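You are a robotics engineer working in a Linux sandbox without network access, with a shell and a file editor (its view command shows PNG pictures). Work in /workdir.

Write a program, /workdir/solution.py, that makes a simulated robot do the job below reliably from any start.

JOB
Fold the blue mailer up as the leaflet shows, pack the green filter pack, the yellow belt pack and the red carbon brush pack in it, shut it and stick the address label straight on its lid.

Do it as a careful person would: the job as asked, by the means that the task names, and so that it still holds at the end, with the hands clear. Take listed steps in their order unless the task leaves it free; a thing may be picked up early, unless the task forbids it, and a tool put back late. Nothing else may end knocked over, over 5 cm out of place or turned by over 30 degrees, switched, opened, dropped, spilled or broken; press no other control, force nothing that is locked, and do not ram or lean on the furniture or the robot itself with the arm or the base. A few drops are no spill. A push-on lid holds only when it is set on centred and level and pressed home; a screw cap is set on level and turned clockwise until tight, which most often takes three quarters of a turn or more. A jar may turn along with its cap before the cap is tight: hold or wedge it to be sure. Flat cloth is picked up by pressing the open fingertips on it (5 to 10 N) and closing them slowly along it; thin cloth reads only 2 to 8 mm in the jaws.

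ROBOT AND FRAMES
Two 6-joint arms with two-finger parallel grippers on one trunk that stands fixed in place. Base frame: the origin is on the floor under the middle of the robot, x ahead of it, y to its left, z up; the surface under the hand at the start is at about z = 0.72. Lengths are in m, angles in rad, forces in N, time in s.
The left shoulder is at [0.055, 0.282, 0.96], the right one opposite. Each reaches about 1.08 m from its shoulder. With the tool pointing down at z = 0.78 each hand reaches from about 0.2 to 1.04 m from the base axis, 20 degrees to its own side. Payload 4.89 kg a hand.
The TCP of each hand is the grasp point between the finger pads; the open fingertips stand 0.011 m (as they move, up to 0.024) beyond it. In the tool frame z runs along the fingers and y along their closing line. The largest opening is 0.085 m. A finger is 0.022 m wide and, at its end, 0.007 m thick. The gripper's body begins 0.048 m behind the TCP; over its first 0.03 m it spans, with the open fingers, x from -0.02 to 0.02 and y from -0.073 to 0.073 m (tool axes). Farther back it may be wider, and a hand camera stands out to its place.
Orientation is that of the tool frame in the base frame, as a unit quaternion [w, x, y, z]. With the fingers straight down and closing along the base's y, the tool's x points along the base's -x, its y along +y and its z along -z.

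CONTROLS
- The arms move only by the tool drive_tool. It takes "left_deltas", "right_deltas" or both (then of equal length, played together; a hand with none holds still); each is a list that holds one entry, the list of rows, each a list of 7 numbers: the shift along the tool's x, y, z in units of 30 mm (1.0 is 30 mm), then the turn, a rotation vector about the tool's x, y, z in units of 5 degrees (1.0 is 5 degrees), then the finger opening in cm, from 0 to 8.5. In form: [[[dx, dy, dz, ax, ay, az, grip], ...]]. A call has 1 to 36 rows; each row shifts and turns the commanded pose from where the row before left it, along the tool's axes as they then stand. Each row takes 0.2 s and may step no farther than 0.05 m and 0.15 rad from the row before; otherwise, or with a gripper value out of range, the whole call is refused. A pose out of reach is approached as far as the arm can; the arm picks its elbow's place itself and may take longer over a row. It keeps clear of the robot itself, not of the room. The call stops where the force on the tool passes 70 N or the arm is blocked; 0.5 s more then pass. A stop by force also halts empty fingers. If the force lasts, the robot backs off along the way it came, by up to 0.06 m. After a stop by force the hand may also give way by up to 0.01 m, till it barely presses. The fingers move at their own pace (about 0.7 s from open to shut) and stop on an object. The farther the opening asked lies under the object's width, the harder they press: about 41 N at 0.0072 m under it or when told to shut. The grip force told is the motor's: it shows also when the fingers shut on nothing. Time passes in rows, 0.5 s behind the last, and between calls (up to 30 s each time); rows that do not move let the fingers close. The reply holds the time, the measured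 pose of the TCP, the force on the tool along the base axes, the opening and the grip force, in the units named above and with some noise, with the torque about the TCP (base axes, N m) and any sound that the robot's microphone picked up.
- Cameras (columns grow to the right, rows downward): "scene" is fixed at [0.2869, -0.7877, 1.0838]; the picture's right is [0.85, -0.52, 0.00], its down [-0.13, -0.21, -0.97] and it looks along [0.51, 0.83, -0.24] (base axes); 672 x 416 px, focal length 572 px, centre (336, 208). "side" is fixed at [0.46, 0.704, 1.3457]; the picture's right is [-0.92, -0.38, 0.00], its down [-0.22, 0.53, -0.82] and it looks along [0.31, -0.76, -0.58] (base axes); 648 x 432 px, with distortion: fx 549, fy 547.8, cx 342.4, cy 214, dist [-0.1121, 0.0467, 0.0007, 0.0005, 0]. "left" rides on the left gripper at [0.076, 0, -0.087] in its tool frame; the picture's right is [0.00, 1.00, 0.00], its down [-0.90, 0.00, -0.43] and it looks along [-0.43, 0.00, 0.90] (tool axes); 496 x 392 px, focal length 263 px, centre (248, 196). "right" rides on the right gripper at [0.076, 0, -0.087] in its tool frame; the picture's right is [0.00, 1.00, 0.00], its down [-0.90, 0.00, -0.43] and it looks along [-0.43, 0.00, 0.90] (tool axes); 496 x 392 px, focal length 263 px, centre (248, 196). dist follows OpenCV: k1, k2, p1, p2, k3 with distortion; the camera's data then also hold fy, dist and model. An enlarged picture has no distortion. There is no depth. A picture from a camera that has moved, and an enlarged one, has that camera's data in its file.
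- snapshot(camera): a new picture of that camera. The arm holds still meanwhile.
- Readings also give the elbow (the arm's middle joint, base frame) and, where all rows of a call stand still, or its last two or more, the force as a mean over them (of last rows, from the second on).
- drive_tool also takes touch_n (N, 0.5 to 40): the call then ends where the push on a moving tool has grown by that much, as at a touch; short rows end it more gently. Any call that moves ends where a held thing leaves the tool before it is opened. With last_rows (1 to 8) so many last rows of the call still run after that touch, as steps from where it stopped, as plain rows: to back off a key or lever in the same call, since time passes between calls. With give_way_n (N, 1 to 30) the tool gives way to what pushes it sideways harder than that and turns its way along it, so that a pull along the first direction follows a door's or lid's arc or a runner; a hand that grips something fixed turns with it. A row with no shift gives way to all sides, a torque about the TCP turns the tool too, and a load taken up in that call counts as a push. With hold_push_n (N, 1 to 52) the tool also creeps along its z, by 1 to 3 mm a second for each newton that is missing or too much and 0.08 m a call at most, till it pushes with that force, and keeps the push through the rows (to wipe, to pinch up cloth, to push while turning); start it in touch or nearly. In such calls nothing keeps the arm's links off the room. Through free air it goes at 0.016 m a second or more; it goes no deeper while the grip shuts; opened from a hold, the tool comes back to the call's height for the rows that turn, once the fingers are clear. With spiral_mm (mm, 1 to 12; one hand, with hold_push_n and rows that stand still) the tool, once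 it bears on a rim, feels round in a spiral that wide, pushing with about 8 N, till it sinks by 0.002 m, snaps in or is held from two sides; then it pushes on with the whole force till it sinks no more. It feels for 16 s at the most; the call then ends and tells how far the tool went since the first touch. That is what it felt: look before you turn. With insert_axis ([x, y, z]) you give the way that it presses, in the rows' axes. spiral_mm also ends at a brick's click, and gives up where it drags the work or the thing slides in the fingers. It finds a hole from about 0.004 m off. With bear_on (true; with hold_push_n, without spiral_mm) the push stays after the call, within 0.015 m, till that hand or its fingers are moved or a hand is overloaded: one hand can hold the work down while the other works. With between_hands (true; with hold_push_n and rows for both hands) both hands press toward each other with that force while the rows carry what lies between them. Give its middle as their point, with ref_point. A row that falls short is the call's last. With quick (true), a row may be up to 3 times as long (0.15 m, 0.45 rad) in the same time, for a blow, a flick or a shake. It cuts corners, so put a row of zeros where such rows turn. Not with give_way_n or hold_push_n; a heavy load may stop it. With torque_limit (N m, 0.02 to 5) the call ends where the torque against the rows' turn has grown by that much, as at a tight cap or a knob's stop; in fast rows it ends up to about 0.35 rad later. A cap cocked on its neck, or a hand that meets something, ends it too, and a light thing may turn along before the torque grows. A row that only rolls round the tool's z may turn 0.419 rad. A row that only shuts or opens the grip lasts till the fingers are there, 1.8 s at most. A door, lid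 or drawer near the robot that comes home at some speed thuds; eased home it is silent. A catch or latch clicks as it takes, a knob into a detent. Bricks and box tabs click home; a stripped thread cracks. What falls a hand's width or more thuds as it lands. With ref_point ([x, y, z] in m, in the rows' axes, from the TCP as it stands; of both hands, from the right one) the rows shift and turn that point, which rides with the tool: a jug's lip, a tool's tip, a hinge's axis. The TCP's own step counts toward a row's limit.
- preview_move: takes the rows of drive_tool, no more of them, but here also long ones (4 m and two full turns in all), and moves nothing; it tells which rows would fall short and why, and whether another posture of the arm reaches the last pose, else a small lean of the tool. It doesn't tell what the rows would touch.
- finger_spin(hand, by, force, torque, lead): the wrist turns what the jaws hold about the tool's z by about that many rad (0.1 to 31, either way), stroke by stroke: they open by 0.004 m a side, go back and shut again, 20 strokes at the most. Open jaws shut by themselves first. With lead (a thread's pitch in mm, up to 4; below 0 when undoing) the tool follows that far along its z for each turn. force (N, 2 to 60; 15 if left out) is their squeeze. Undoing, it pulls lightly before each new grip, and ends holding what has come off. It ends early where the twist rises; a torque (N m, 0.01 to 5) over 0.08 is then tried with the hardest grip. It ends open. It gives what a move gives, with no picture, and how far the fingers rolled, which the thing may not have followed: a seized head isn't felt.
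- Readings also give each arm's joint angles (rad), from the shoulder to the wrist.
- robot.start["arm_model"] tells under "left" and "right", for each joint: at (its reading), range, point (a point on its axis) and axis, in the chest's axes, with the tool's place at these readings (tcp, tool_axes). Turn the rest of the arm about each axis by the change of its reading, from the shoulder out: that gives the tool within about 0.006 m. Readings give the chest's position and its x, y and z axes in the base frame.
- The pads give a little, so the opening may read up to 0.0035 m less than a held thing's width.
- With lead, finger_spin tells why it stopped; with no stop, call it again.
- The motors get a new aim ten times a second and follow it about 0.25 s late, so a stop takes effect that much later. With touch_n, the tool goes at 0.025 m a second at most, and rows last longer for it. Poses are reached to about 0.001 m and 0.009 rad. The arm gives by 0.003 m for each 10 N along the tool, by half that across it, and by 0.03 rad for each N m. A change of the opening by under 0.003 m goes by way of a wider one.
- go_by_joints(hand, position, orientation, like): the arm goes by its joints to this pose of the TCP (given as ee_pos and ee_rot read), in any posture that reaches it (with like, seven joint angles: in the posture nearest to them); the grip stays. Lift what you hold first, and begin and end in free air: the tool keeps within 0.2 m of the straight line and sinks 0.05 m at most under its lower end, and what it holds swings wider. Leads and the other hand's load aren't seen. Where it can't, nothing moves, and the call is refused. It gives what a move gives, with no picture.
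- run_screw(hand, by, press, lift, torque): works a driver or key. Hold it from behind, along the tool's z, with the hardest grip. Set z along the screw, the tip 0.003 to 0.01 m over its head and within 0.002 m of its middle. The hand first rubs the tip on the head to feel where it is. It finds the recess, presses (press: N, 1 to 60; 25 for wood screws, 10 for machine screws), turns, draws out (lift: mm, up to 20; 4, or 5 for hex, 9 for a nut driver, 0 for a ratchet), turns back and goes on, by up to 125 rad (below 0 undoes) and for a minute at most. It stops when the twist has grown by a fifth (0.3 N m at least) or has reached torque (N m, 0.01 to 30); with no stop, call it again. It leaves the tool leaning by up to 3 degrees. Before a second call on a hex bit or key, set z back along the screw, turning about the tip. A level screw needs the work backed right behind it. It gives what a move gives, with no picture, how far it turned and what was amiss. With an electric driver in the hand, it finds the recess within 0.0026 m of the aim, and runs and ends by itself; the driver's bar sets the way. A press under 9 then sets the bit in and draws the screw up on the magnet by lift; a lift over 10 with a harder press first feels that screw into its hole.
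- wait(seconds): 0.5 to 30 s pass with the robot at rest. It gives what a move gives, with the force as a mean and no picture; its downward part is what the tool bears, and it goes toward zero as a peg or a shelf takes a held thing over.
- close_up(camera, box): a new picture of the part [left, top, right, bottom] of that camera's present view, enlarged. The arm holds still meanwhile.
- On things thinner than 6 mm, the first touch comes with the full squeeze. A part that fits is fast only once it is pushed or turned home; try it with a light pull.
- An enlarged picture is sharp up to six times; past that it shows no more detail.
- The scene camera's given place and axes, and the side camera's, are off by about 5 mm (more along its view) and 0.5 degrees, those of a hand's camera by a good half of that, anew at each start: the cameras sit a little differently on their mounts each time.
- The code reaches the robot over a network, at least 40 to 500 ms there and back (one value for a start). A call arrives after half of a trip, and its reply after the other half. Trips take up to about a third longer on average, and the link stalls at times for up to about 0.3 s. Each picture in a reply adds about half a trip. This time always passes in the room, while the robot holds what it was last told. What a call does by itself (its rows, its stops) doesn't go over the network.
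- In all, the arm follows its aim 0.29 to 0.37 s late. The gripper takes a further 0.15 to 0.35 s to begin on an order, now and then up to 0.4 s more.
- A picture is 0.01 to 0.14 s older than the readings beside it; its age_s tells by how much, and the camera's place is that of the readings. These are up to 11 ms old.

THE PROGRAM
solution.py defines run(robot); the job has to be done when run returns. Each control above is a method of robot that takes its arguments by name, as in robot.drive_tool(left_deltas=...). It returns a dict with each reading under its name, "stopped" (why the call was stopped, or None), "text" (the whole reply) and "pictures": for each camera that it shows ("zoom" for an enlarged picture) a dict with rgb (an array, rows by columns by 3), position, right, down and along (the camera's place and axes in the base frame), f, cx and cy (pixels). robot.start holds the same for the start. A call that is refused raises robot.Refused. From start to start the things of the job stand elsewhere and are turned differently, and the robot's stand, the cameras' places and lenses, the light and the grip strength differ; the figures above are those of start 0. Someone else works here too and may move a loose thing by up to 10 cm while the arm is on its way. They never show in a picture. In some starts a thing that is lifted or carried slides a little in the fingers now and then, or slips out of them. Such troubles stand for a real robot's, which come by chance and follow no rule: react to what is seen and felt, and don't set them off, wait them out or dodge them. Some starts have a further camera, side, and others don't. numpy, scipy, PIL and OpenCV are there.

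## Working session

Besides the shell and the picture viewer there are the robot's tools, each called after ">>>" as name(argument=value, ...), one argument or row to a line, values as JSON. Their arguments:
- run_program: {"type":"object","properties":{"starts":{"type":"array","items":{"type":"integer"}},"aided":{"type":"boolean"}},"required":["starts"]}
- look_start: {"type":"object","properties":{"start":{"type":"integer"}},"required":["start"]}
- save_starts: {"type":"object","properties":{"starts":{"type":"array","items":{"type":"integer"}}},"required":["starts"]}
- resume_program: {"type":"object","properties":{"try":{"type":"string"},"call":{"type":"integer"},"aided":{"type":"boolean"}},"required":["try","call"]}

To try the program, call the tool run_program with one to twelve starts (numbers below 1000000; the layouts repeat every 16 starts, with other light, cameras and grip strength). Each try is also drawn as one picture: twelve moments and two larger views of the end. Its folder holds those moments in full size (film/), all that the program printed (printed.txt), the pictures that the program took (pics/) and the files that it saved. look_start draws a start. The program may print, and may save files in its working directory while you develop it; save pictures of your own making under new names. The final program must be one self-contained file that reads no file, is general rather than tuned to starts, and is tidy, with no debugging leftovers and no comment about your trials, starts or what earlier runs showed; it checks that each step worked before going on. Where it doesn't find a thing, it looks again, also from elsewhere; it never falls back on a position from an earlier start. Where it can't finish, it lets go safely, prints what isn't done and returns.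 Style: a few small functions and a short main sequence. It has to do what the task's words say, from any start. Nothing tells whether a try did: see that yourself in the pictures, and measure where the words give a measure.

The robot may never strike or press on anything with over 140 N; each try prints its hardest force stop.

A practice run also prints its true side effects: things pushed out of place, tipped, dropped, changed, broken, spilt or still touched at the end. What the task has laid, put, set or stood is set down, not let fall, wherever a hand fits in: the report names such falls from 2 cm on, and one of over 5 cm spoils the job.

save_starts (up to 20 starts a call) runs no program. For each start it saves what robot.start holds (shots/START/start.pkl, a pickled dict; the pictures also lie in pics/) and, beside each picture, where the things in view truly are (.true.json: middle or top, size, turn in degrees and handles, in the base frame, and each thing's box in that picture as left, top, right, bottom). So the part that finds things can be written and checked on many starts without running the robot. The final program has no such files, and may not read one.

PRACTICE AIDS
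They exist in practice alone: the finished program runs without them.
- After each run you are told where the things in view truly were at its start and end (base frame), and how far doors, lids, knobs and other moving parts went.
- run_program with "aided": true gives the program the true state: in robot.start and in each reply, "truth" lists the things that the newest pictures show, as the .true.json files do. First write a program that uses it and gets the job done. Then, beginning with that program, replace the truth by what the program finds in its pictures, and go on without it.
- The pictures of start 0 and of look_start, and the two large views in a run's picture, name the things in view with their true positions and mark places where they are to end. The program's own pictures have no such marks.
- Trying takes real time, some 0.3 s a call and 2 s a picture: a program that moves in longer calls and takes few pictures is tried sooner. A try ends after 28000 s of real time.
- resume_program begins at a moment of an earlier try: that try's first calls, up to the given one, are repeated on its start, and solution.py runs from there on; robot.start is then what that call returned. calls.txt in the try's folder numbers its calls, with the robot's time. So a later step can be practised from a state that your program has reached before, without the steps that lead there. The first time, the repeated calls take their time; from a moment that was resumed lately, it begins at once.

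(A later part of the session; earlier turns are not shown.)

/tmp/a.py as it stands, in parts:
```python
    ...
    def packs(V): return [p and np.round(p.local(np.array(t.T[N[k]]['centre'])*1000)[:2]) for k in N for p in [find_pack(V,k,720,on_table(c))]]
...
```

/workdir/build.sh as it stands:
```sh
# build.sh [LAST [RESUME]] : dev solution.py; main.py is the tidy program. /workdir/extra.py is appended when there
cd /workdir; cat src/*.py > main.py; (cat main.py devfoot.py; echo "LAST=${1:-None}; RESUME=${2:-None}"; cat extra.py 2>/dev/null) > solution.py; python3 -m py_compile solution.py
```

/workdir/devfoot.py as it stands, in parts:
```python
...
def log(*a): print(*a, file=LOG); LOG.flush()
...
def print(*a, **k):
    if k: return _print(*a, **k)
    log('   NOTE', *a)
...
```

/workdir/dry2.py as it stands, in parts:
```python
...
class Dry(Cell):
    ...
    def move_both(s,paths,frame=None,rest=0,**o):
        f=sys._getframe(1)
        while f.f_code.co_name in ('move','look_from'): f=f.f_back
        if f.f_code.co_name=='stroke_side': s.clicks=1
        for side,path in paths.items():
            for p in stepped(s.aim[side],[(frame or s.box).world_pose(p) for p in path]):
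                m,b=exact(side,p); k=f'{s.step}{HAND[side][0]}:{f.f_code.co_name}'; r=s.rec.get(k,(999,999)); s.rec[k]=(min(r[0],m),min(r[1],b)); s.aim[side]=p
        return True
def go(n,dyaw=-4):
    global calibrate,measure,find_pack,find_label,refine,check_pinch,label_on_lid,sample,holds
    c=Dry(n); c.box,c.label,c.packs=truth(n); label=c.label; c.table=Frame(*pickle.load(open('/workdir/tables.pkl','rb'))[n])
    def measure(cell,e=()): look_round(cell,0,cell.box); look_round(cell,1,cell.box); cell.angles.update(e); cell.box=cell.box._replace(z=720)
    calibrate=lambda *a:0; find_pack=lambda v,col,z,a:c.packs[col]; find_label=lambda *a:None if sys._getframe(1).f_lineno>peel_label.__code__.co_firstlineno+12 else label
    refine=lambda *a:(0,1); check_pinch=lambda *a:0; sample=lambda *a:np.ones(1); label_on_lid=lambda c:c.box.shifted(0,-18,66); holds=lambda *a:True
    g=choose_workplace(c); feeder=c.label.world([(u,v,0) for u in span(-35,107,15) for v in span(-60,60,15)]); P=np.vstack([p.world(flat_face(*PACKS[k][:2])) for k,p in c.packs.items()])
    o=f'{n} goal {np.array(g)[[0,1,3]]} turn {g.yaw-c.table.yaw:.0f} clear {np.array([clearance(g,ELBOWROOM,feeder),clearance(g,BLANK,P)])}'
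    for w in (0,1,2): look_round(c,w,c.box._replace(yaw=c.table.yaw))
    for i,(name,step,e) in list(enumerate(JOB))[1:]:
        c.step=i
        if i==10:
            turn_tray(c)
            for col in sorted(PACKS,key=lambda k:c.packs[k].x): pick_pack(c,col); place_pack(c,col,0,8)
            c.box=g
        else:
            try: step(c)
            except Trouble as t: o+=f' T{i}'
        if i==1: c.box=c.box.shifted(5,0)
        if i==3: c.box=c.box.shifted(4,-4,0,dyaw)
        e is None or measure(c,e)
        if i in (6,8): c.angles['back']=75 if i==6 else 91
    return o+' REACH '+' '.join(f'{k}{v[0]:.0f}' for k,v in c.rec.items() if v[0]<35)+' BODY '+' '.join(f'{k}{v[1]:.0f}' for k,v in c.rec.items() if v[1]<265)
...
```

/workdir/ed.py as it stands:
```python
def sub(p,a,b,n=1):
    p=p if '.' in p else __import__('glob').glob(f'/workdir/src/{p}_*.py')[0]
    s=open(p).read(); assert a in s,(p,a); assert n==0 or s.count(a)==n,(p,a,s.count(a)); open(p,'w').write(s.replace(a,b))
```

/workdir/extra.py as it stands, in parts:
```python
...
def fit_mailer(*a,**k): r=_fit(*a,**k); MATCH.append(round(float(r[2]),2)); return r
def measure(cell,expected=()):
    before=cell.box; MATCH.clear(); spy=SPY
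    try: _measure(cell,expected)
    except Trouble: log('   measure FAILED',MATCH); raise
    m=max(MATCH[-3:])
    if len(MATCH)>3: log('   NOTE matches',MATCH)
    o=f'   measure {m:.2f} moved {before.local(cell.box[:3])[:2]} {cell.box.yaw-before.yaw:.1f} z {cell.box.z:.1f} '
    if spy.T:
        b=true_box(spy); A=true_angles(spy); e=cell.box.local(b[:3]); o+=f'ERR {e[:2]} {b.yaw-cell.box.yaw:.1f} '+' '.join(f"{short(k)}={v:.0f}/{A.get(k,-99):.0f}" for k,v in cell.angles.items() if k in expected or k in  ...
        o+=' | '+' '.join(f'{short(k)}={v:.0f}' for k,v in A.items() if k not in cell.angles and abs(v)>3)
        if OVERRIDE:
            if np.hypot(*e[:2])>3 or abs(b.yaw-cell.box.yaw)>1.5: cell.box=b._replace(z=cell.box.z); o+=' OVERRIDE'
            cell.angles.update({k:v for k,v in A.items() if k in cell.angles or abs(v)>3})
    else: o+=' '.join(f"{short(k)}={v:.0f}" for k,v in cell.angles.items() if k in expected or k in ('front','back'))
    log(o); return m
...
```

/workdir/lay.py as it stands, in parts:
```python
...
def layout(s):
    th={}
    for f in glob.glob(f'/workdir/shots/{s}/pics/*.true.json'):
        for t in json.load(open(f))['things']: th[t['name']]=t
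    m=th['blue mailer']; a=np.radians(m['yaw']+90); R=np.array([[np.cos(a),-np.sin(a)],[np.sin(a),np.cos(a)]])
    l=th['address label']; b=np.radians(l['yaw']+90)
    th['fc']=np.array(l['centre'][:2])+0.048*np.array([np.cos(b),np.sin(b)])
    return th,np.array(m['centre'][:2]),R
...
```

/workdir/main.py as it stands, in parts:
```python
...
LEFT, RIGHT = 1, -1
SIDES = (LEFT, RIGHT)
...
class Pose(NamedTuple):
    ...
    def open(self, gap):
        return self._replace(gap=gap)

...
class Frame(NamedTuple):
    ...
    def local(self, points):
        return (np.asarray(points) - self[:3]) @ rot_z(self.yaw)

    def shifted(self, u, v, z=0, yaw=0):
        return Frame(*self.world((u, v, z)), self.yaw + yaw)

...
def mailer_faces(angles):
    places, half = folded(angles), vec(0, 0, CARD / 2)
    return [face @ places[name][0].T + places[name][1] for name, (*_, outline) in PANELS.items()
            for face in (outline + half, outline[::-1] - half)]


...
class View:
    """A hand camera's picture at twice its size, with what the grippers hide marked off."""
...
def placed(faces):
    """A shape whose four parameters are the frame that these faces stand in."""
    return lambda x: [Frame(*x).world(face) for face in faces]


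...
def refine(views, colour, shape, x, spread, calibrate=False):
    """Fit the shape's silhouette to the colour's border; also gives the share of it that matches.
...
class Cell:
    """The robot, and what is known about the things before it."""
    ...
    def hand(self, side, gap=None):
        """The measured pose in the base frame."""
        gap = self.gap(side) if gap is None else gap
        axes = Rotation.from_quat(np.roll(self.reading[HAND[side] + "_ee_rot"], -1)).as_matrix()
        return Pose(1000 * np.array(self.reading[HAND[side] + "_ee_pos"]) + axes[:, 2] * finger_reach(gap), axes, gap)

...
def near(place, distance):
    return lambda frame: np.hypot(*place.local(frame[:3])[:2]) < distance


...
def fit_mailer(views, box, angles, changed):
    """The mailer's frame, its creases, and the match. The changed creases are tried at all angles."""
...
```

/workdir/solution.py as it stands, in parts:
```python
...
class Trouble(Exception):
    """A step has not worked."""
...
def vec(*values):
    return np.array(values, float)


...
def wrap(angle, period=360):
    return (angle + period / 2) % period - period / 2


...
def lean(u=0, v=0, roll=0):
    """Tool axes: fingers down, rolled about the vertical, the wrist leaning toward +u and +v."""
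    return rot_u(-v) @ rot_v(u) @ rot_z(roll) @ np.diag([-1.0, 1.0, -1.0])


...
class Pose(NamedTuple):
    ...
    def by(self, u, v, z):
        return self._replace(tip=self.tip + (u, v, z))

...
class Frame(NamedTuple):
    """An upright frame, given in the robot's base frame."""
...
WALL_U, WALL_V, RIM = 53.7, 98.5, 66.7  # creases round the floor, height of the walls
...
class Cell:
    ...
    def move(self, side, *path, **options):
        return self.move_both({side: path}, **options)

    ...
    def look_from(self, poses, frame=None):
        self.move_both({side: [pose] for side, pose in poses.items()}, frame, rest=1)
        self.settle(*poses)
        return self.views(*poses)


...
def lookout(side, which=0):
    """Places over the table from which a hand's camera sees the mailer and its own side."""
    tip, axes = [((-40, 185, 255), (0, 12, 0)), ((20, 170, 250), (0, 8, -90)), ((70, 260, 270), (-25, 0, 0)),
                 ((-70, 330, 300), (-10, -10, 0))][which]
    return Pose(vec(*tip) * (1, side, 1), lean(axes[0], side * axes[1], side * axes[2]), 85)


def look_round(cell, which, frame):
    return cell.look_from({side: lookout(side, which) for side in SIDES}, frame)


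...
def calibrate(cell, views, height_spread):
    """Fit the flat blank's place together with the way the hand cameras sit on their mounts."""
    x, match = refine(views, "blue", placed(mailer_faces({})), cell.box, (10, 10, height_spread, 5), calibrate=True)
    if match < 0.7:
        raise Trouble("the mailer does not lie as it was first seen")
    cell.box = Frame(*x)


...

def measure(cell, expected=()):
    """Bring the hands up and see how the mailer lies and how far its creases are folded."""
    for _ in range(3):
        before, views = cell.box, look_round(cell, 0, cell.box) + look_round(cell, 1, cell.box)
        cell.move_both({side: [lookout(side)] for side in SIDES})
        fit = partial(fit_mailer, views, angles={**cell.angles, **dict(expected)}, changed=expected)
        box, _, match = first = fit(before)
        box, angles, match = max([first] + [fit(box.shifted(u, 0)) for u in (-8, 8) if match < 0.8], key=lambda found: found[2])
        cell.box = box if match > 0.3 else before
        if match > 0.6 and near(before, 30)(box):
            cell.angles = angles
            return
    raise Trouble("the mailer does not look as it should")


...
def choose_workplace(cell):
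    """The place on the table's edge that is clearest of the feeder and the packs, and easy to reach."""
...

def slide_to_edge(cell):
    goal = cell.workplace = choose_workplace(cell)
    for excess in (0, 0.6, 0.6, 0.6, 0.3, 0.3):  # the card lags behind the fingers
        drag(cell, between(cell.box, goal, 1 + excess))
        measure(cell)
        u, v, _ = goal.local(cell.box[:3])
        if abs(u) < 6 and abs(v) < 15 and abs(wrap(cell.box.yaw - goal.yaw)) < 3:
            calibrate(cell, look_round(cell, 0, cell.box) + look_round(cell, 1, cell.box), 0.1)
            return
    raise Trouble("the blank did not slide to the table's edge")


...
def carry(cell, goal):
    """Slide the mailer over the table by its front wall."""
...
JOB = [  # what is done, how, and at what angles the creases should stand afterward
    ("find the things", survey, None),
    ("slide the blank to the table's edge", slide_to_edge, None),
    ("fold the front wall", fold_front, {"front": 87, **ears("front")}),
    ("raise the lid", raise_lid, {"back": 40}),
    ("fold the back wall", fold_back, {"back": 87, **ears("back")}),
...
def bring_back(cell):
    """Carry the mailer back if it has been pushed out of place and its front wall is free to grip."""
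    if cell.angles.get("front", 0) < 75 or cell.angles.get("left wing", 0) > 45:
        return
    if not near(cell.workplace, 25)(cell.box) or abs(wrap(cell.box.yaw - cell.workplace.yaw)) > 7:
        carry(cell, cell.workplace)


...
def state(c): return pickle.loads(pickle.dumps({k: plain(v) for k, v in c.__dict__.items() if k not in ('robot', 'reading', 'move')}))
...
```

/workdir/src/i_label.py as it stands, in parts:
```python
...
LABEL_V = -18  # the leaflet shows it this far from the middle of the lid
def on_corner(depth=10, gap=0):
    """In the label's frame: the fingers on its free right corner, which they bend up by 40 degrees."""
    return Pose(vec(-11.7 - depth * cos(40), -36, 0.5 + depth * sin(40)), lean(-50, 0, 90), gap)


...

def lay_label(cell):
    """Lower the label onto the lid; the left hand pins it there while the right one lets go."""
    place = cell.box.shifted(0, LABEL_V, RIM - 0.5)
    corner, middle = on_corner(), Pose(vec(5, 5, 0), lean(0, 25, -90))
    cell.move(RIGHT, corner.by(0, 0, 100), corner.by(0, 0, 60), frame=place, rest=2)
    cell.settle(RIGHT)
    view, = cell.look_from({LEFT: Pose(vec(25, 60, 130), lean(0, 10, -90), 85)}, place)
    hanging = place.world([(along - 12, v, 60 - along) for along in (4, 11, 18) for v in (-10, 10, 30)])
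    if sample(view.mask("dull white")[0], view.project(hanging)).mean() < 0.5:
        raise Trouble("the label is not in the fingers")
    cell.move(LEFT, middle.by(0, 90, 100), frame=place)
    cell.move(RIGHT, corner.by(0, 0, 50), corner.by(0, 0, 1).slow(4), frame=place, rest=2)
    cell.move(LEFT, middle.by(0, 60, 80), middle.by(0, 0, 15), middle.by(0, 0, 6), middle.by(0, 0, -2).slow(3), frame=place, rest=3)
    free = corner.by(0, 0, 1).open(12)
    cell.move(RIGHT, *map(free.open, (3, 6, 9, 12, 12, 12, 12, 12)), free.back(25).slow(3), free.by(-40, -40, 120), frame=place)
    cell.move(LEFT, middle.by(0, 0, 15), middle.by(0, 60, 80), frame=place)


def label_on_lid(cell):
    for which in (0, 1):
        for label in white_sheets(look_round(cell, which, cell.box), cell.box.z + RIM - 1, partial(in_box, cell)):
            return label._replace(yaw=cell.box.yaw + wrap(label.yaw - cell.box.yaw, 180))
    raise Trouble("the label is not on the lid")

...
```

```bash
cd /workdir && ./build.sh && cat > t_118.py <<'EOF'
import sys,pickle,glob,time,re
exec(open('/workdir/main.py').read())
np.set_printoptions(precision=1, suppress=True, linewidth=200)
def unplain(v):
    if isinstance(v, tuple) and len(v) == 2 and isinstance(v[0], str) and v[0] in ('Frame', 'Pose'): return globals()[v[0]](*v[1])
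    if isinstance(v, dict): return {k: unplain(x) for k, x in v.items()}
    return v
def load(f):
    s=pickle.load(open(f,'rb')); c=Cell.__new__(Cell); c.__dict__.update(unplain(s['state'])); c.reading=s['reading']
    side=LEFT if s['camera']=='left' else RIGHT
    return c,View(s['picture'],side,c.mounts[side],{k:c.hand(k) for k in SIDES})
run,lo=sys.argv[1],int(sys.argv[2])
fs=[f for f in sorted(glob.glob(f'/workdir/runs/{run}/snap_*.pkl')) if int(f[-7:-4])>=lo][:4]
L=[load(f) for f in fs]; c=L[0][0]; views=[v for _,v in L]
exp={"tuck":75,"lid":-3}
def show(t,r): print(t,c.box.local(r[0][:3])[:2],round(r[0].yaw-c.box.yaw,1),{k:round(r[1][k]) for k in ('front','back','lid','tuck')},round(r[2],3))
t=time.time(); r=fit_mailer(views,c.box,{**c.angles,**exp},exp); show('first',r); print(time.time()-t)
for u in (-8,8): show(u,fit_mailer(views,r[0].shifted(u,0),{**c.angles,**exp},exp))
exp={"tuck":75,"lid":-1,"back":85}
show('B85',fit_mailer(views,c.box,{**c.angles,**exp},exp))
EOF
python3 t_118.py 084_start118 299; n=$(grep -A12 "STEP 13 fold the tuck" runs/089_start145/log.txt | grep release_brace | sed 's/#\([0-9]*\).*/\1/'); python3 t_118.py 089_start145 $n
```

```text
first [14.  -0.4] 0.4 {'front': 79, 'back': 92, 'lid': -13, 'tuck': 76} 0.801
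0.768592119216919
-8 [ 1.7 -0.4] 0.4 {'front': 90, 'back': 85, 'lid': -2, 'tuck': 77} 0.9
8 [ 1.7 -0.3] 0.4 {'front': 90, 'back': 85, 'lid': -2, 'tuck': 77} 0.906
B85 [ 1.7 -0.3] 0.4 {'front': 90, 'back': 85, 'lid': -2, 'tuck': 77} 0.901
first [ 2.  -0.4] 0.5 {'front': 90, 'back': 84, 'lid': 1, 'tuck': 61} 0.83
0.8447020053863525
-8 [ 2.1 -0.4] 0.5 {'front': 90, 'back': 84, 'lid': 1, 'tuck': 75} 0.918
8 [13.1 -0.4] 0.4 {'front': 79, 'back': 92, 'lid': -8, 'tuck': 74} 0.761
B85 [ 2.  -0.4] 0.5 {'front': 90, 'back': 84, 'lid': 1, 'tuck': 75} 0.913
```

```bash
cd /workdir && python3 - <<'EOF'
from ed import sub
sub('d','if match < 0.8], key','if match < 0.87], key')
import glob,re,pickle
for f in sorted(glob.glob('runs/08[23489]_*/log.txt')):
    t=open(f).read()
    a=len(re.findall(r'locate_pack>travel',t)); r=len(re.findall(r'pick_pack>travel',t)); k=len(re.findall(r'pick_pack>rake\S*.*as much',t)); p=len(re.findall(r'place_pack>travel',t)); pl=len(re.findall(r'fill_tray>place_pack',t))//3
    lab=len(re.findall(r'peel_label>locate_label',t))
    if a and (a-k!=3 or r!=3 or p!=3 or pl!=3 or lab!=1): print(f[5:-8],'locate',a,'rake',k,'hover',r,'carry',p,'placed',pl,'label looks',lab, re.findall(r'(?:pick_pack|place_pack|label).*?(left the tool|heard: \w+)',t))
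EOF
grep -h "place_pack" runs/08[23489]_*/log.txt | grep "as much" | sed -E 's/.*L\[ *\S+ +\S+ +([0-9.]+) *\].*/\1/' | sort -n | tr '\n' ' '
```

```text
083_start114 locate 5 rake 0 hover 2 carry 2 placed 2 label looks 0 []
083_start115 locate 6 rake 2 hover 4 carry 3 placed 3 label looks 1 []
084_start117 locate 5 rake 1 hover 3 carry 3 placed 3 label looks 1 []
084_start130 locate 6 rake 2 hover 4 carry 3 placed 3 label looks 1 []
9.1 9.8 9.9 10.6 11.3 11.4 11.6 11.6 11.7 11.8 11.8 11.8 11.9 12.1 12.2 12.2 12.2 12.3 12.4 12.5 12.5 12.5 12.6 12.6 12.7 12.7 12.8 12.8 12.8 12.8 12.8 12.9 12.9 12.9 12.9 13. 13. 13.1 13.2 13.3 13.3 13.4 13.5 13.5 13.6 13.7 13.8 13.8 13.9 14.2 14.3 14.3 15.2 16.7 
```

```bash
cd /workdir && cat > t_moved.py <<'EOF'
import sys,pickle,glob,re,json
exec(open('/workdir/t_118.py').read().split("run,lo=")[0])
for d in sys.argv[1:]:
    o=[]; last={}
    for f in sorted(glob.glob(f'/workdir/runs/{d}/snap_*.pkl')):
        s=pickle.load(open(f,'rb'))
        if 'pack' in s['tag'] and 'inside' not in s['tag']:
            st=unplain(s['state']); o.append(f"{f[-7:-4]} {s['tag'].split(':')[0].split('>')[-1]} "+' '.join(f"{k[0]}{np.array(v)[:2].round()}" for k,v in st['packs'].items() if v and (k not in last or np.hypot(v.x-last[k].x,v.y-last[k].y)>6))); last={k:v for k,v in st['packs'].items() if v}
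    print(d,' | '.join(o))
EOF
python3 t_moved.py 083_start115 084_start117 084_start130 | cut -c1-700
```

```text
083_start115 181 locate_pack g[738. 313.] r[960. 199.] y[1028.  353.] | 184 pick_pack  | 207 locate_pack  | 210 pick_pack  | 233 locate_pack  | 239 locate_pack y[916. 361.] | 242 pick_pack y[932. 360.] | 245 locate_pack  | 251 locate_pack y[882. 369.] | 254 pick_pack y[891. 368.]
084_start117 180 locate_pack g[910. 165.] r[972.  61.] y[663. 256.] | 183 pick_pack  | 206 locate_pack  | 209 pick_pack  | 232 locate_pack  | 238 locate_pack r[899. 146.] | 244 locate_pack r[909. 181.] | 247 pick_pack 
084_start130 180 locate_pack g[791. 371.] r[1012.  126.] y[922. 258.] | 183 pick_pack  | 206 locate_pack  | 209 pick_pack  | 212 locate_pack  | 218 locate_pack y[867. 317.] | 221 pick_pack  | 244 locate_pack  | 250 locate_pack r[956. 223.] | 253 pick_pack 
```

```bash
cd /workdir && cat > t_moved.py <<'EOF'
import sys,pickle,glob,re,json,lay
exec(open('/workdir/t_118.py').read().split("run,lo=")[0])
for d in sorted(glob.glob('/workdir/runs/08[23489]_*')+glob.glob('/workdir/runs/09[2-9]_*')):
    n=int(d.split('start')[1]); th,_,_=lay.layout(n%16); M=pickle.load(open(d+'/marks.pkl','rb'))
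    if 1 not in M: continue
    T=lambda k:np.array(th[k]['centre'][:2])*1000
    a=unplain(M[1][1]); z=unplain(M[max(M)][1]); e={'box':np.hypot(*(a['box'][:2]-T('blue mailer'))),'label':np.hypot(*(a['label'][:2]-T('address label'))),'label_end':np.hypot(*(z['label'][:2]-T('address label')))}
    for k in ('green filter pack','red carbon brush pack','yellow belt pack'):
        c=k.split()[0]; e[c]=np.hypot(*(a['packs'][c][:2]-T(k))); e[c+'_end']=np.hypot(*(z['packs'][c][:2]-T(k))) if z['packs'][c] else -1
    big={k:round(v) for k,v in e.items() if v>9}
    if big: print(d[14:],n%16,big)
EOF
python3 t_moved.py
```

```text
082_start79 15 {'red_end': 111, 'yellow_end': 101}
083_start115 3 {'yellow_end': 135}
084_start117 5 {'red_end': 135}
084_start121 9 {'red_end': 107}
084_start130 2 {'red_end': 110, 'yellow_end': 77}
088_start136 8 {'yellow_end': 104}
088_start143 15 {'red_end': 110, 'yellow_end': 101}
089_start146 2 {'red_end': 107}
089_start147 3 {'yellow_end': 73}
089_start148 4 {'red_end': 106}
089_start149 5 {'red_end': 109}
089_start153 9 {'red_end': 108}
```

```bash
cd /workdir && ./build.sh && cat > t_jump.py <<'EOF'
import sys,pickle,glob,re
from multiprocessing import Pool
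exec(open('/workdir/t_118.py').read().split("run,lo=")[0])
cv2.setNumThreads(1)
run=sys.argv[1]; M=pickle.load(open(f'/workdir/runs/{run}/marks.pkl','rb'))
def job(step):
    fs=[f for f in sorted(glob.glob(f'/workdir/runs/{run}/snap_*.pkl')) if int(f[-7:-4])<=M[step][0]][-4:]
    views=[load(f)[1] for f in fs]; st=unplain(M[step][1]); true=st['box']; out=[]
    for du,dv,dy in ((100,0,0),(-100,0,10),(0,100,-15),(0,-100,0),(70,70,25),(-70,-70,-25)):
        box=true.shifted(du,dv,0,dy); res='FAIL'
        for it in range(3):
            fit=partial(fit_mailer,views,angles=st['angles'],changed=()); before=box
            b,_,m=first=fit(before); b,a,m=max([first]+[fit(b.shifted(u,0)) for u in (-8,8) if m<0.87],key=lambda f:f[2])
            box=b if m>0.3 else before
            if m>0.6 and near(before,30)(b): res='ok' if near(true,4)(b) else f'WRONG{m:.2f}'; break
        out.append(res)
    return step,out
with Pool(4) as p:
    for r in p.map(job,[2,3,5,8,11,14,16]): print(r)
EOF
time python3 t_jump.py 089_start154
```

```text
(2, ['ok', 'ok', 'ok', 'ok', 'ok', 'ok'])
(3, ['ok', 'ok', 'ok', 'ok', 'ok', 'ok'])
(5, ['ok', 'ok', 'ok', 'ok', 'ok', 'ok'])
(8, ['ok', 'ok', 'ok', 'ok', 'ok', 'ok'])
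(11, ['ok', 'ok', 'ok', 'ok', 'ok', 'ok'])
(14, ['ok', 'ok', 'ok', 'ok', 'ok', 'ok'])
(16, ['ok', 'ok', 'ok', 'ok', 'ok', 'ok'])
real	1m0.926s
user	1m49.609s
sys	0m0.734s
```

```bash
cd /workdir && cat > t_hover.py <<'EOF'
import sys,pickle,glob,re
from multiprocessing import Pool
exec(open('/workdir/t_118.py').read().split("run,lo=")[0])
cv2.setNumThreads(1)
def job(d):
    M=pickle.load(open(d+'/marks.pkl','rb')); k=max(M)
    if k<18: return None
    f=[f for f in sorted(glob.glob(d+'/snap_*.pkl')) if M[k-2][0]<int(f[-7:-4])<=M[k-1][0]][0]
    c,v=load(f); o=[]
    for du,dv,dy in ((0,0,0),(15,0,0),(0,15,0),(0,-40,0),(50,0,0),(0,0,8)):
        b=c.box.shifted(du,dv,0,dy); x,m=refine([v],"blue",placed(mailer_faces(c.angles)),b,(10,10,0.1,5)); o.append(f'{m:.2f}/{np.hypot(*b.local(x[:3])[:2]):.0f}/{x[3]-b.yaw:.1f}')
    return d[-3:]+' '+'  '.join(o)
with Pool(4) as p:
    for r in p.map(job,sorted(glob.glob('/workdir/runs/08[3489]_*'))):
        if r: print(r)
EOF
python3 t_hover.py
```

```text
113 0.66/1/0.2  0.67/15/0.2  0.46/1/0.1  0.41/16/-0.1  0.16/2/0.0  0.67/1/-7.8
115 0.70/1/0.3  0.68/14/0.2  0.46/3/0.0  0.38/13/-0.4  0.16/3/0.7  0.70/1/-7.7
116 0.71/0/0.2  0.71/15/0.2  0.52/0/0.2  0.44/15/0.1  0.13/3/0.5  0.70/0/-7.8
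117 0.70/1/0.0  0.69/14/0.1  0.48/6/0.1  0.40/18/-0.5  0.17/2/0.6  0.70/1/-7.8
118 0.68/2/0.3  0.68/14/0.3  0.44/4/0.2  0.40/11/-0.3  0.16/4/0.8  0.68/2/-7.6
121 0.72/1/0.4  0.72/14/0.4  0.51/5/0.3  0.45/14/-0.1  0.15/6/0.2  0.72/1/-7.6
122 0.71/1/0.3  0.71/15/0.3  0.51/1/0.2  0.42/12/-0.0  0.15/6/0.5  0.71/1/-7.7
130 0.70/2/0.3  0.69/15/0.3  0.49/5/0.3  0.42/14/-0.3  0.17/5/0.4  0.70/2/-7.6
135 0.68/2/0.5  0.68/13/0.5  0.45/3/0.4  0.37/18/-0.3  0.16/2/0.9  0.68/2/-7.4
136 0.69/1/0.3  0.68/14/0.3  0.46/1/0.3  0.38/13/0.1  0.16/0/0.3  0.70/1/-7.7
139 0.70/1/0.2  0.69/14/0.2  0.44/6/0.2  0.39/13/0.1  0.17/4/0.2  0.70/1/-7.8
140 0.66/1/-0.0  0.66/15/-0.0  0.43/2/0.1  0.34/14/-0.4  0.19/2/0.4  0.68/1/-8.0
141 0.69/0/0.3  0.70/15/0.3  0.49/1/0.1  0.43/15/-0.1  0.15/4/0.7  0.70/0/-7.7
142 0.69/1/0.1  0.68/15/0.1  0.45/2/0.2  0.36/10/-0.3  0.15/1/0.3  0.68/1/-7.8
143 0.71/1/0.2  0.71/14/0.2  0.50/4/0.1  0.43/17/-0.3  0.17/2/0.1  0.71/1/-7.8
144 0.67/6/0.6  0.67/19/0.7  0.46/3/0.6  0.45/13/0.2  0.15/6/0.9  0.66/6/-7.3
145 0.72/1/0.2  0.71/14/0.2  0.48/2/0.2  0.39/13/-0.1  0.15/2/0.2  0.71/2/-7.8
146 0.72/1/0.4  0.72/14/0.4  0.45/1/0.4  0.38/17/0.2  0.16/0/0.6  0.72/1/-7.6
147 0.69/1/0.4  0.70/14/0.4  0.45/1/0.3  0.38/12/-0.1  0.15/1/0.6  0.68/1/-7.6
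148 0.71/1/0.2  0.70/14/0.2  0.51/2/0.2  0.43/16/-0.0  0.15/2/0.6  0.70/1/-7.8
149 0.71/2/0.3  0.71/14/0.3  0.51/2/0.3  0.42/11/-0.0  0.16/4/0.2  0.71/2/-7.7
150 0.72/1/0.3  0.72/15/0.3  0.51/2/0.2  0.42/14/0.0  0.16/5/1.0  0.73/1/-7.6
153 0.71/1/0.3  0.71/15/0.3  0.52/2/0.2  0.44/15/0.1  0.14/5/0.4  0.71/1/-7.7
154 0.70/1/0.4  0.70/14/0.4  0.50/5/0.3  0.45/15/0.0  0.14/4/0.3  0.71/1/-7.6
```

```bash
cd /workdir && python3 - <<'EOF'
from ed import sub
sub('d','''def look_round(cell, which, frame):
    return cell.look_from({side: lookout(side, which) for side in SIDES}, frame)''','''def look_round(cell, which, frame, sides=SIDES):
    return cell.look_from({side: lookout(side, which) for side in sides}, frame)''')
sub('d','''def measure(cell, expected=()):''','''def measure(cell, expected=(), sides=SIDES):''')
sub('d','''look_round(cell, 0, cell.box) + look_round(cell, 1, cell.box)
        cell.move_both({side: [lookout(side)] for side in SIDES})''','''look_round(cell, 0, cell.box, sides) + look_round(cell, 1, cell.box, sides)
        cell.move_both({side: [lookout(side)] for side in sides})''')
sub('e','''def slide_to_edge(cell):
    goal = cell.workplace = choose_workplace(cell)
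''','''def lies_at(cell, place, most_u, most_v, most_turn):
    u, v, _ = place.local(cell.box[:3])
    return abs(u) < most_u and abs(v) < most_v and abs(wrap(cell.box.yaw - place.yaw)) < most_turn


def slide_to_edge(cell):
    goal = choose_workplace(cell)
''')
sub('e','''        u, v, _ = goal.local(cell.box[:3])
        if abs(u) < 6 and abs(v) < 15 and abs(wrap(cell.box.yaw - goal.yaw)) < 3:
            calibrate(cell, look_round(cell, 0, cell.box) + look_round(cell, 1, cell.box), 0.1)
''','''        if lies_at(cell, goal, 6, 15, 3):
            calibrate(cell, look_round(cell, 0, cell.box) + look_round(cell, 1, cell.box), 0.1)
            cell.workplace = goal
''')
sub('z','''    """Carry the mailer back if it has been pushed out of place and its front wall is free to grip."""
    if cell.angles.get("front", 0) < 75 or cell.angles.get("left wing", 0) > 45:
        return
    if not near(cell.workplace, 25)(cell.box) or abs(wrap(cell.box.yaw - cell.workplace.yaw)) > 7:
        carry(cell, cell.workplace)''','''    """Take the mailer back if it has been pushed out of place and no wing is in the hand's way."""
    if not cell.workplace or cell.angles.get("left wing", 0) > 45:
        return
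    if cell.angles.get("front", 0) < 75:
        if not lies_at(cell, cell.workplace, 12, 25, 6):
            slide_to_edge(cell)
    elif not lies_at(cell, cell.workplace, 22, 25, 7):
        carry(cell, cell.workplace)''')
sub('i','''def lay_label(cell):
    """Lower the label onto the lid; the left hand pins it there while the right one lets go."""
    place = cell.box.shifted(0, LABEL_V, RIM - 0.5)
    corner, middle = on_corner(), Pose(vec(5, 5, 0), lean(0, 25, -90))
    cell.move(RIGHT, corner.by(0, 0, 100), corner.by(0, 0, 60), frame=place, rest=2)
''','''def label_place(cell):
    return cell.box.shifted(0, LABEL_V, RIM - 0.5)


def hover_label(cell):
    """Hold the label over the lid, and see that it is in the fingers and where the mailer now lies."""
    place = label_place(cell)
    cell.move(RIGHT, on_corner().by(0, 0, 100), on_corner().by(0, 0, 60), frame=place, rest=2)
''')
sub('i','''        raise Trouble("the label is not in the fingers")
    cell.move(LEFT, middle''','''        raise Trouble("the label is not in the fingers")
    x, match = refine([view], "blue", placed(mailer_faces(cell.angles)), cell.box, (10, 10, 0.1, 5))
    if match > 0.57:
        cell.box = Frame(*x)
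    else:
        cell.move(RIGHT, on_corner().by(0, -200, 150), frame=place)
        measure(cell, sides=[LEFT])


def lay_label(cell):
    """Lower the label onto the lid; the left hand pins it there while the right one lets go."""
    hover_label(cell)
    place, corner, middle = label_place(cell), on_corner(), Pose(vec(5, 5, 0), lean(0, 25, -90))
    cell.move(LEFT, middle''')
EOF
sed -i 's/^def measure(cell,expected=()):/def measure(cell,expected=(),**k):/; s/try: _measure(cell,expected)/try: _measure(cell,expected,**k)/' extra.py
sed -i 's/refine=lambda \*a:(0,1)/refine=lambda *a:(tuple(a[3]),1)/' dry2.py
./build.sh && python3 dry2.py 8 12 | cut -c1-200; sed -n '/^def label_place/,/^def label_on_lid/p' src/i_label.py
cat > exp.py <<'EOF'
# belief errors stand for things moved while the arm is on its way
DONE=set()
def once(name,f):
    g=globals()[name]
    def h(cell,*a,**k):
        if name not in DONE: DONE.add(name); f(cell,*a); log('   NOTE INJECT',name)
        return g(cell,*a,**k)
    globals()[name]=h
    for i,(n,act,e) in enumerate(JOB):
        if act is g: JOB[i]=(n,h,e)
def shift(u,v,t):
    def f(cell,*a): cell.box=cell.box.shifted(u,v,0,t)
    return f
def pack(cell,colour): cell.packs[colour]=cell.packs[colour].shifted(70,70)
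def label(cell): cell.label=cell.label.shifted(-60,-70)
once('drag',shift(40,-80,0)); once('pick_pack',pack); once('peel_label',label); once('lay_label',shift(30,-70,10))
EOF
cat exp.py >> solution.py
```

```text
8 goal [742.  55.   0.] turn 0 clear [89. 48.] REACH 4l:fold_back19 7r:push_lid34 10l:travel28 13r:fold_tuck34 14r:tuck_lid_in21 BODY 
12 goal [ 556. -208.   40.] turn -5 clear [47. 30.] REACH  BODY 5l:fold_ears257 8l:roll_side259 10l:travel263 11l:fold_wing227 11l:look_round228
def label_place(cell):
    return cell.box.shifted(0, LABEL_V, RIM - 0.5)


def hover_label(cell):
    """Hold the label over the lid, and see that it is in the fingers and where the mailer now lies."""
    place = label_place(cell)
    cell.move(RIGHT, on_corner().by(0, 0, 100), on_corner().by(0, 0, 60), frame=place, rest=2)
    cell.settle(RIGHT)
    view, = cell.look_from({LEFT: Pose(vec(25, 60, 130), lean(0, 10, -90), 85)}, place)
    hanging = place.world([(along - 12, v, 60 - along) for along in (4, 11, 18) for v in (-10, 10, 30)])
    if sample(view.mask("dull white")[0], view.project(hanging)).mean() < 0.5:
        raise Trouble("the label is not in the fingers")
    x, match = refine([view], "blue", placed(mailer_faces(cell.angles)), cell.box, (10, 10, 0.1, 5))
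    if match > 0.57:
        cell.box = Frame(*x)
    else:
        cell.move(RIGHT, on_corner().by(0, -200, 150), frame=place)
        measure(cell, sides=[LEFT])


def lay_label(cell):
    """Lower the label onto the lid; the left hand pins it there while the right one lets go."""
    hover_label(cell)
    place, corner, middle = label_place(cell), on_corner(), Pose(vec(5, 5, 0), lean(0, 25, -90))
    cell.move(LEFT, middle.by(0, 90, 100), frame=place)
    cell.move(RIGHT, corner.by(0, 0, 50), corner.by(0, 0, 1).slow(4), frame=place, rest=2)
    cell.move(LEFT, middle.by(0, 60, 80), middle.by(0, 0, 15), middle.by(0, 0, 6), middle.by(0, 0, -2).slow(3), frame=place, rest=3)
    free = corner.by(0, 0, 1).open(12)
    cell.move(RIGHT, *map(free.open, (3, 6, 9, 12, 12, 12, 12, 12)), free.back(25).slow(3), free.by(-40, -40, 120), frame=place)
    cell.move(LEFT, middle.by(0, 0, 15), middle.by(0, 60, 80), frame=place)


def label_on_lid(cell):
```

>>> run_program(
  starts=[161,169,172],
)

```text
start 161: the program ran to its end; ended at 894 s after 397 calls; force stops 0; side effects: none; picture: runs/092_start161/film.png
truly, at the start (base frame, m): blue mailer middle [0.741, -0.013, 0.721], turned -69.0 degrees; green filter pack middle [0.719, 0.281, 0.729], turned 59.0 degrees; blue mailer inside top [0.745, -0.012, 0.723], turned -69.0 degrees; yellow belt pack middle [0.877, 0.22, 0.728], turned 165.0 degrees; red carbon brush pack middle [0.879, 0.302, 0.729], turned 55.0 degrees; address label middle [0.92, -0.245, 0.795], turned -100.0 degrees; blue mailer left inner wall middle [0.671, 0.173, 0.721], turned to 0.0 degrees (shut 90.0, open 0.0); blue mailer right front ear middle [0.705, -0.154, 0.721], turned to -0.0 degrees (shut 90.0, open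 0.0); blue mailer left wall top middle [0.683, 0.141, 0.721], turned to 0.0 degrees (shut 90.0, open 0.0); blue mailer front wall middle [0.662, -0.043, 0.721], turned to -0.0 degrees (shut 90.0, open 0.0); blue mailer left front ear middle [0.621, 0.068, 0.721], turned to -0.0 degrees (shut 90.0, open 0.0); blue mailer left outer wall middle [0.696, 0.108, 0.721], turned to -0.0 degrees (shut 90.0, open 0.0); blue mailer right outer wall middle [0.787, -0.135, 0.721], turned to -0.0 degrees (shut 90.0, open 0.0); blue mailer right wall top middle [0.8, -0.168, 0.721], turned to 0.0 degrees (shut 90.0, open 0.0); blue mailer right inner wall middle [0.812, -0.2, 0.721], turned to 0.0 degrees (shut 90.0, open 0.0); blue mailer left back ear middle [0.778, 0.127, 0.721], turned to 0.0 degrees (shut 90.0, open 0.0)
truly, at the end (base frame, m): blue mailer middle [0.703, -0.039, 0.721], turned -84.0 degrees; green filter pack middle [0.709, -0.09, 0.732], turned 5.0 degrees; blue mailer inside top [0.707, -0.039, 0.723], turned -84.0 degrees; yellow belt pack middle [0.698, 0.017, 0.731], turned -173.0 degrees; red carbon brush pack middle [0.702, -0.036, 0.732], turned 6.0 degrees; address label middle [0.714, -0.058, 0.784], turned -85.0 degrees; blue mailer left wall top middle [0.693, 0.056, 0.785], turned to 88.2 degrees (shut 90.0, open 0.0); blue mailer right wall top middle [0.712, -0.134, 0.784], turned to 91.5 degrees (shut 90.0, open 0.0); blue mailer left front ear middle [0.663, 0.053, 0.752], turned to 89.5 degrees (shut 90.0, open 0.0); blue mailer left lid wing middle [0.696, 0.046, 0.759], turned to 93.7 degrees (shut 90.0, open 0.0); blue mailer left outer wall middle [0.693, 0.059, 0.753], turned to 89.6 degrees (shut 90.0, open 0.0); blue mailer right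 lid wing middle [0.713, -0.124, 0.759], turned to 92.4 degrees (shut 90.0, open 0.0); blue mailer right outer wall middle [0.712, -0.137, 0.753], turned to 89.6 degrees (shut 90.0, open 0.0); blue mailer left inner wall middle [0.694, 0.052, 0.754], turned to 91.2 degrees (shut 90.0, open 0.0); blue mailer right front ear middle [0.682, -0.137, 0.752], turned to 89.5 degrees (shut 90.0, open 0.0); blue mailer right inner wall middle [0.712, -0.13, 0.753], turned to 87.8 degrees (shut 90.0, open 0.0)
truly, parts that move: blue mailer left inner wall turns from 90 (shut) to 0 (open) degrees: 0 at the start, 0 to 110 on the way, 91.2 at the end; blue mailer right front ear turns from 90 (shut) to 0 (open) degrees: -0 at the start, -35.6 to 158.4 on the way, 89.5 at the end; blue mailer left wall top turns from 90 (shut) to 0 (open) degrees: 0 at the start, 0 to 92.5 on the way, 88.2 at the end; blue mailer front wall turns from 90 (shut) to 0 (open) degrees: -0 at the start, -0 to 149 on the way, 89.1 at the end; blue mailer left front ear turns from 90 (shut) to 0 (open) degrees: -0 at the start, -35.6 to 165.7 on the way, 89.5 at the end; blue mailer left outer wall turns from 90 (shut) to 0 (open) degrees: -0 at the start, -0 to 90.4 on the way, 89.6 at the end; blue mailer right outer wall turns from 90 (shut) to 0 (open) degrees: -0 at the start, -0.1 to 90.4 on the way, 89.6 at the end; blue mailer right wall top turns from 90 (shut) to 0 (open) degrees: 0 at the start, -0.4 to 93.2 on the way, 91.5 at the end

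start 169: the program ran to its end; ended at 971 s after 412 calls; force stops 0; side effects: none; picture: runs/092_start169/film.png
truly, at the start (base frame, m): blue mailer middle [0.727, -0.053, 0.721], turned -99.0 degrees; green filter pack middle [0.745, 0.25, 0.729], turned 58.0 degrees; blue mailer inside top [0.731, -0.053, 0.723], turned -99.0 degrees; yellow belt pack middle [0.892, 0.246, 0.728], turned -66.0 degrees; red carbon brush pack middle [1.005, 0.091, 0.729], turned -131.0 degrees; address label middle [0.909, -0.394, 0.795], turned -77.0 degrees; blue mailer right front ear middle [0.626, -0.156, 0.721], turned to -0.0 degrees (shut 90.0, open 0.0); blue mailer left front ear middle [0.664, 0.078, 0.721], turned to -0.0 degrees (shut 90.0, open 0.0); blue mailer left inner wall middle [0.759, 0.144, 0.721], turned to 0.0 degrees (shut 90.0, open 0.0); blue mailer left wall top middle [0.754, 0.11, 0.721], turned to 0.0 degrees (shut 90.0, open 0.0); blue mailer right wall top middle [0.701, -0.216, 0.721], turned to 0.0 degrees (shut 90.0, open 0.0); blue mailer right inner wall middle [0.696, -0.249, 0.721], turned to 0.0 degrees (shut 90.0, open 0.0); blue mailer right outer wall middle [0.707, -0.181, 0.721], turned to -0.0 degrees (shut 90.0, open 0.0); blue mailer front wall middle [0.644, -0.039, 0.721], turned to -0.0 degrees (shut 90.0, open 0.0); blue mailer left outer wall middle [0.748, 0.076, 0.721], turned to -0.0 degrees (shut 90.0, open 0.0); blue mailer right back ear middle [0.791, -0.183, 0.721], turned to 0.0 degrees (shut 90.0, open 0.0)
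truly, at the end (base frame, m): blue mailer middle [0.711, -0.068, 0.721], turned -90.0 degrees; green filter pack middle [0.718, -0.123, 0.732], turned 0.0 degrees; blue mailer inside top [0.715, -0.068, 0.723], turned -90.0 degrees; yellow belt pack middle [0.715, -0.016, 0.731], turned -3.0 degrees; red carbon brush pack middle [0.717, -0.067, 0.732], turned -180.0 degrees; address label middle [0.713, -0.091, 0.784], turned -90.0 degrees; blue mailer left wall top middle [0.711, 0.027, 0.785], turned to 88.5 degrees (shut 90.0, open 0.0); blue mailer right wall top middle [0.712, -0.164, 0.785], turned to 83.9 degrees (shut 90.0, open 0.0); blue mailer left front ear middle [0.68, 0.026, 0.752], turned to 89.5 degrees (shut 90.0, open 0.0); blue mailer left lid wing middle [0.712, 0.018, 0.759], turned to 92.3 degrees (shut 90.0, open 0.0); blue mailer left outer wall middle [0.711, 0.03, 0.753], turned to 89.6 degrees (shut 90.0, open 0.0); blue mailer left inner wall middle [0.711, 0.023, 0.754], turned to 90.8 degrees (shut 90.0, open 0.0); blue mailer right front ear middle [0.682, -0.164, 0.752], turned to 89.5 degrees (shut 90.0, open 0.0); blue mailer right lid wing middle [0.713, -0.154, 0.759], turned to 94.6 degrees (shut 90.0, open 0.0); blue mailer right outer wall middle [0.712, -0.167, 0.753], turned to 89.6 degrees (shut 90.0, open 0.0); blue mailer right inner wall middle [0.712, -0.16, 0.754], turned to 95.4 degrees (shut 90.0, open 0.0)
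truly, parts that move: blue mailer right front ear turns from 90 (shut) to 0 (open) degrees: -0 at the start, -54.2 to 163.7 on the way, 89.5 at the end; blue mailer left front ear turns from 90 (shut) to 0 (open) degrees: -0 at the start, -54.2 to 164.1 on the way, 89.5 at the end; blue mailer left inner wall turns from 90 (shut) to 0 (open) degrees: 0 at the start, 0 to 109.9 on the way, 90.8 at the end; blue mailer left wall top turns from 90 (shut) to 0 (open) degrees: 0 at the start, 0 to 90.9 on the way, 88.5 at the end; blue mailer right wall top turns from 90 (shut) to 0 (open) degrees: 0 at the start, -0.3 to 84.4 on the way, 83.9 at the end; blue mailer right inner wall turns from 90 (shut) to 0 (open) degrees: 0 at the start, 0 to 110.3 on the way, 95.4 at the end; blue mailer right outer wall turns from 90 (shut) to 0 (open) degrees: -0 at the start, -0 to 90.4 on the way, 89.6 at the end; blue mailer front wall turns from 90 (shut) to 0 (open) degrees: -0 at the start, -0 to 153.9 on the way, 89.1 at the end

start 172: the program ran to its end; ended at 726 s after 302 calls; force stops 0; side effects: none; picture: runs/092_start172/film.png
truly, at the start (base frame, m): blue mailer middle [0.576, -0.161, 0.721], turned -57.0 degrees; green filter pack middle [0.604, 0.23, 0.729], turned -31.0 degrees; blue mailer inside top [0.579, -0.158, 0.723], turned -57.0 degrees; yellow belt pack middle [0.575, 0.094, 0.728], turned 116.0 degrees; red carbon brush pack middle [0.346, 0.036, 0.729], turned 64.0 degrees; address label middle [0.873, -0.241, 0.795], turned -62.0 degrees; leaflet middle [0.87, 0.077, 0.869], turned -44.0 degrees; blue mailer right inner wall middle [0.686, -0.327, 0.721], turned to 0.0 degrees (shut 90.0, open 0.0); blue mailer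 right wall top middle [0.667, -0.298, 0.721], turned to 0.0 degrees (shut 90.0, open 0.0); blue mailer left lid wing middle [0.656, 0.024, 0.721], turned to 0.0 degrees (shut 90.0, open 0.0); blue mailer right outer wall middle [0.648, -0.269, 0.721], turned to -0.0 degrees (shut 90.0, open 0.0); blue mailer right front ear middle [0.571, -0.306, 0.721], turned to -0.0 degrees (shut 90.0, open 0.0); blue mailer right back ear middle [0.711, -0.214, 0.721], turned to 0.0 degrees (shut 90.0, open 0.0); blue mailer left back ear middle [0.581, -0.016, 0.721], turned to 0.0 degrees (shut 90.0, open 0.0); blue mailer tuck flap middle [0.783, -0.024, 0.721], turned to -0.0 degrees (shut 90.0, open 0.0); blue mailer front wall middle [0.505, -0.207, 0.721], turned to 0.0 degrees (shut 90.0, open 0.0)
truly, at the end (base frame, m): blue mailer middle [0.586, -0.188, 0.721], turned -96.0 degrees; green filter pack middle [0.604, 0.23, 0.729], turned -31.0 degrees; blue mailer inside top [0.59, -0.189, 0.723], turned -96.0 degrees; yellow belt pack middle [0.575, 0.094, 0.728], turned 116.0 degrees; red carbon brush pack middle [0.346, 0.036, 0.729], turned 64.0 degrees; address label middle [0.873, -0.241, 0.795], turned -62.0 degrees; blue mailer right lid wing middle [0.625, -0.304, 0.837], turned to 0.6 degrees (shut 90.0, open 0.0); blue mailer left lid wing middle [0.65, -0.085, 0.837], turned to 0.0 degrees (shut 90.0, open 0.0); blue mailer tuck flap middle [0.635, -0.194, 0.916], turned to 1.0 degrees (shut 90.0, open 0.0); blue mailer right wall top middle [0.575, -0.283, 0.785], turned to 87.3 degrees (shut 90.0, open 0.0); blue mailer left wall top middle [0.596, -0.094, 0.784], turned to 92.7 degrees (shut 90.0, open 0.0); blue mailer right front ear middle [0.545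, -0.28, 0.752], turned to 89.5 degrees (shut 90.0, open 0.0); blue mailer right outer wall middle [0.575, -0.286, 0.753], turned to 89.6 degrees (shut 90.0, open 0.0); blue mailer left front ear middle [0.566, -0.091, 0.752], turned to 89.5 degrees (shut 90.0, open 0.0); blue mailer left outer wall middle [0.597, -0.091, 0.753], turned to 89.6 degrees (shut 90.0, open 0.0); blue mailer right inner wall middle [0.575, -0.279, 0.754], turned to 92.1 degrees (shut 90.0, open 0.0)
truly, parts that move: blue mailer right inner wall turns from 90 (shut) to 0 (open) degrees: 0 at the start, 0 to 109.8 on the way, 92.1 at the end; blue mailer right wall top turns from 90 (shut) to 0 (open) degrees: 0 at the start, -0.4 to 89.7 on the way, 87.3 at the end; blue mailer left lid wing turns from 90 (shut) to 0 (open) degrees: 0 at the start, 0 to 0.1 on the way, 0 at the end; blue mailer right outer wall turns from 90 (shut) to 0 (open) degrees: -0 at the start, -0.1 to 90.4 on the way, 89.6 at the end; blue mailer right front ear turns from 90 (shut) to 0 (open) degrees: -0 at the start, -42.8 to 159.6 on the way, 89.5 at the end; blue mailer right back ear turns from 90 (shut) to 0 (open) degrees: 0 at the start, -35.4 to 159.8 on the way, 89.5 at the end; blue mailer left back ear turns from 90 (shut) to 0 (open) degrees: 0 at the start, -33.6 to 158.1 on the way, 89.5 at the end; blue mailer tuck flap turns from 90 (shut) to 0 (open) degrees: -0 at the start, -0 to 1.4 on the way, 1 at the end
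failed at 10 put the packs in
```

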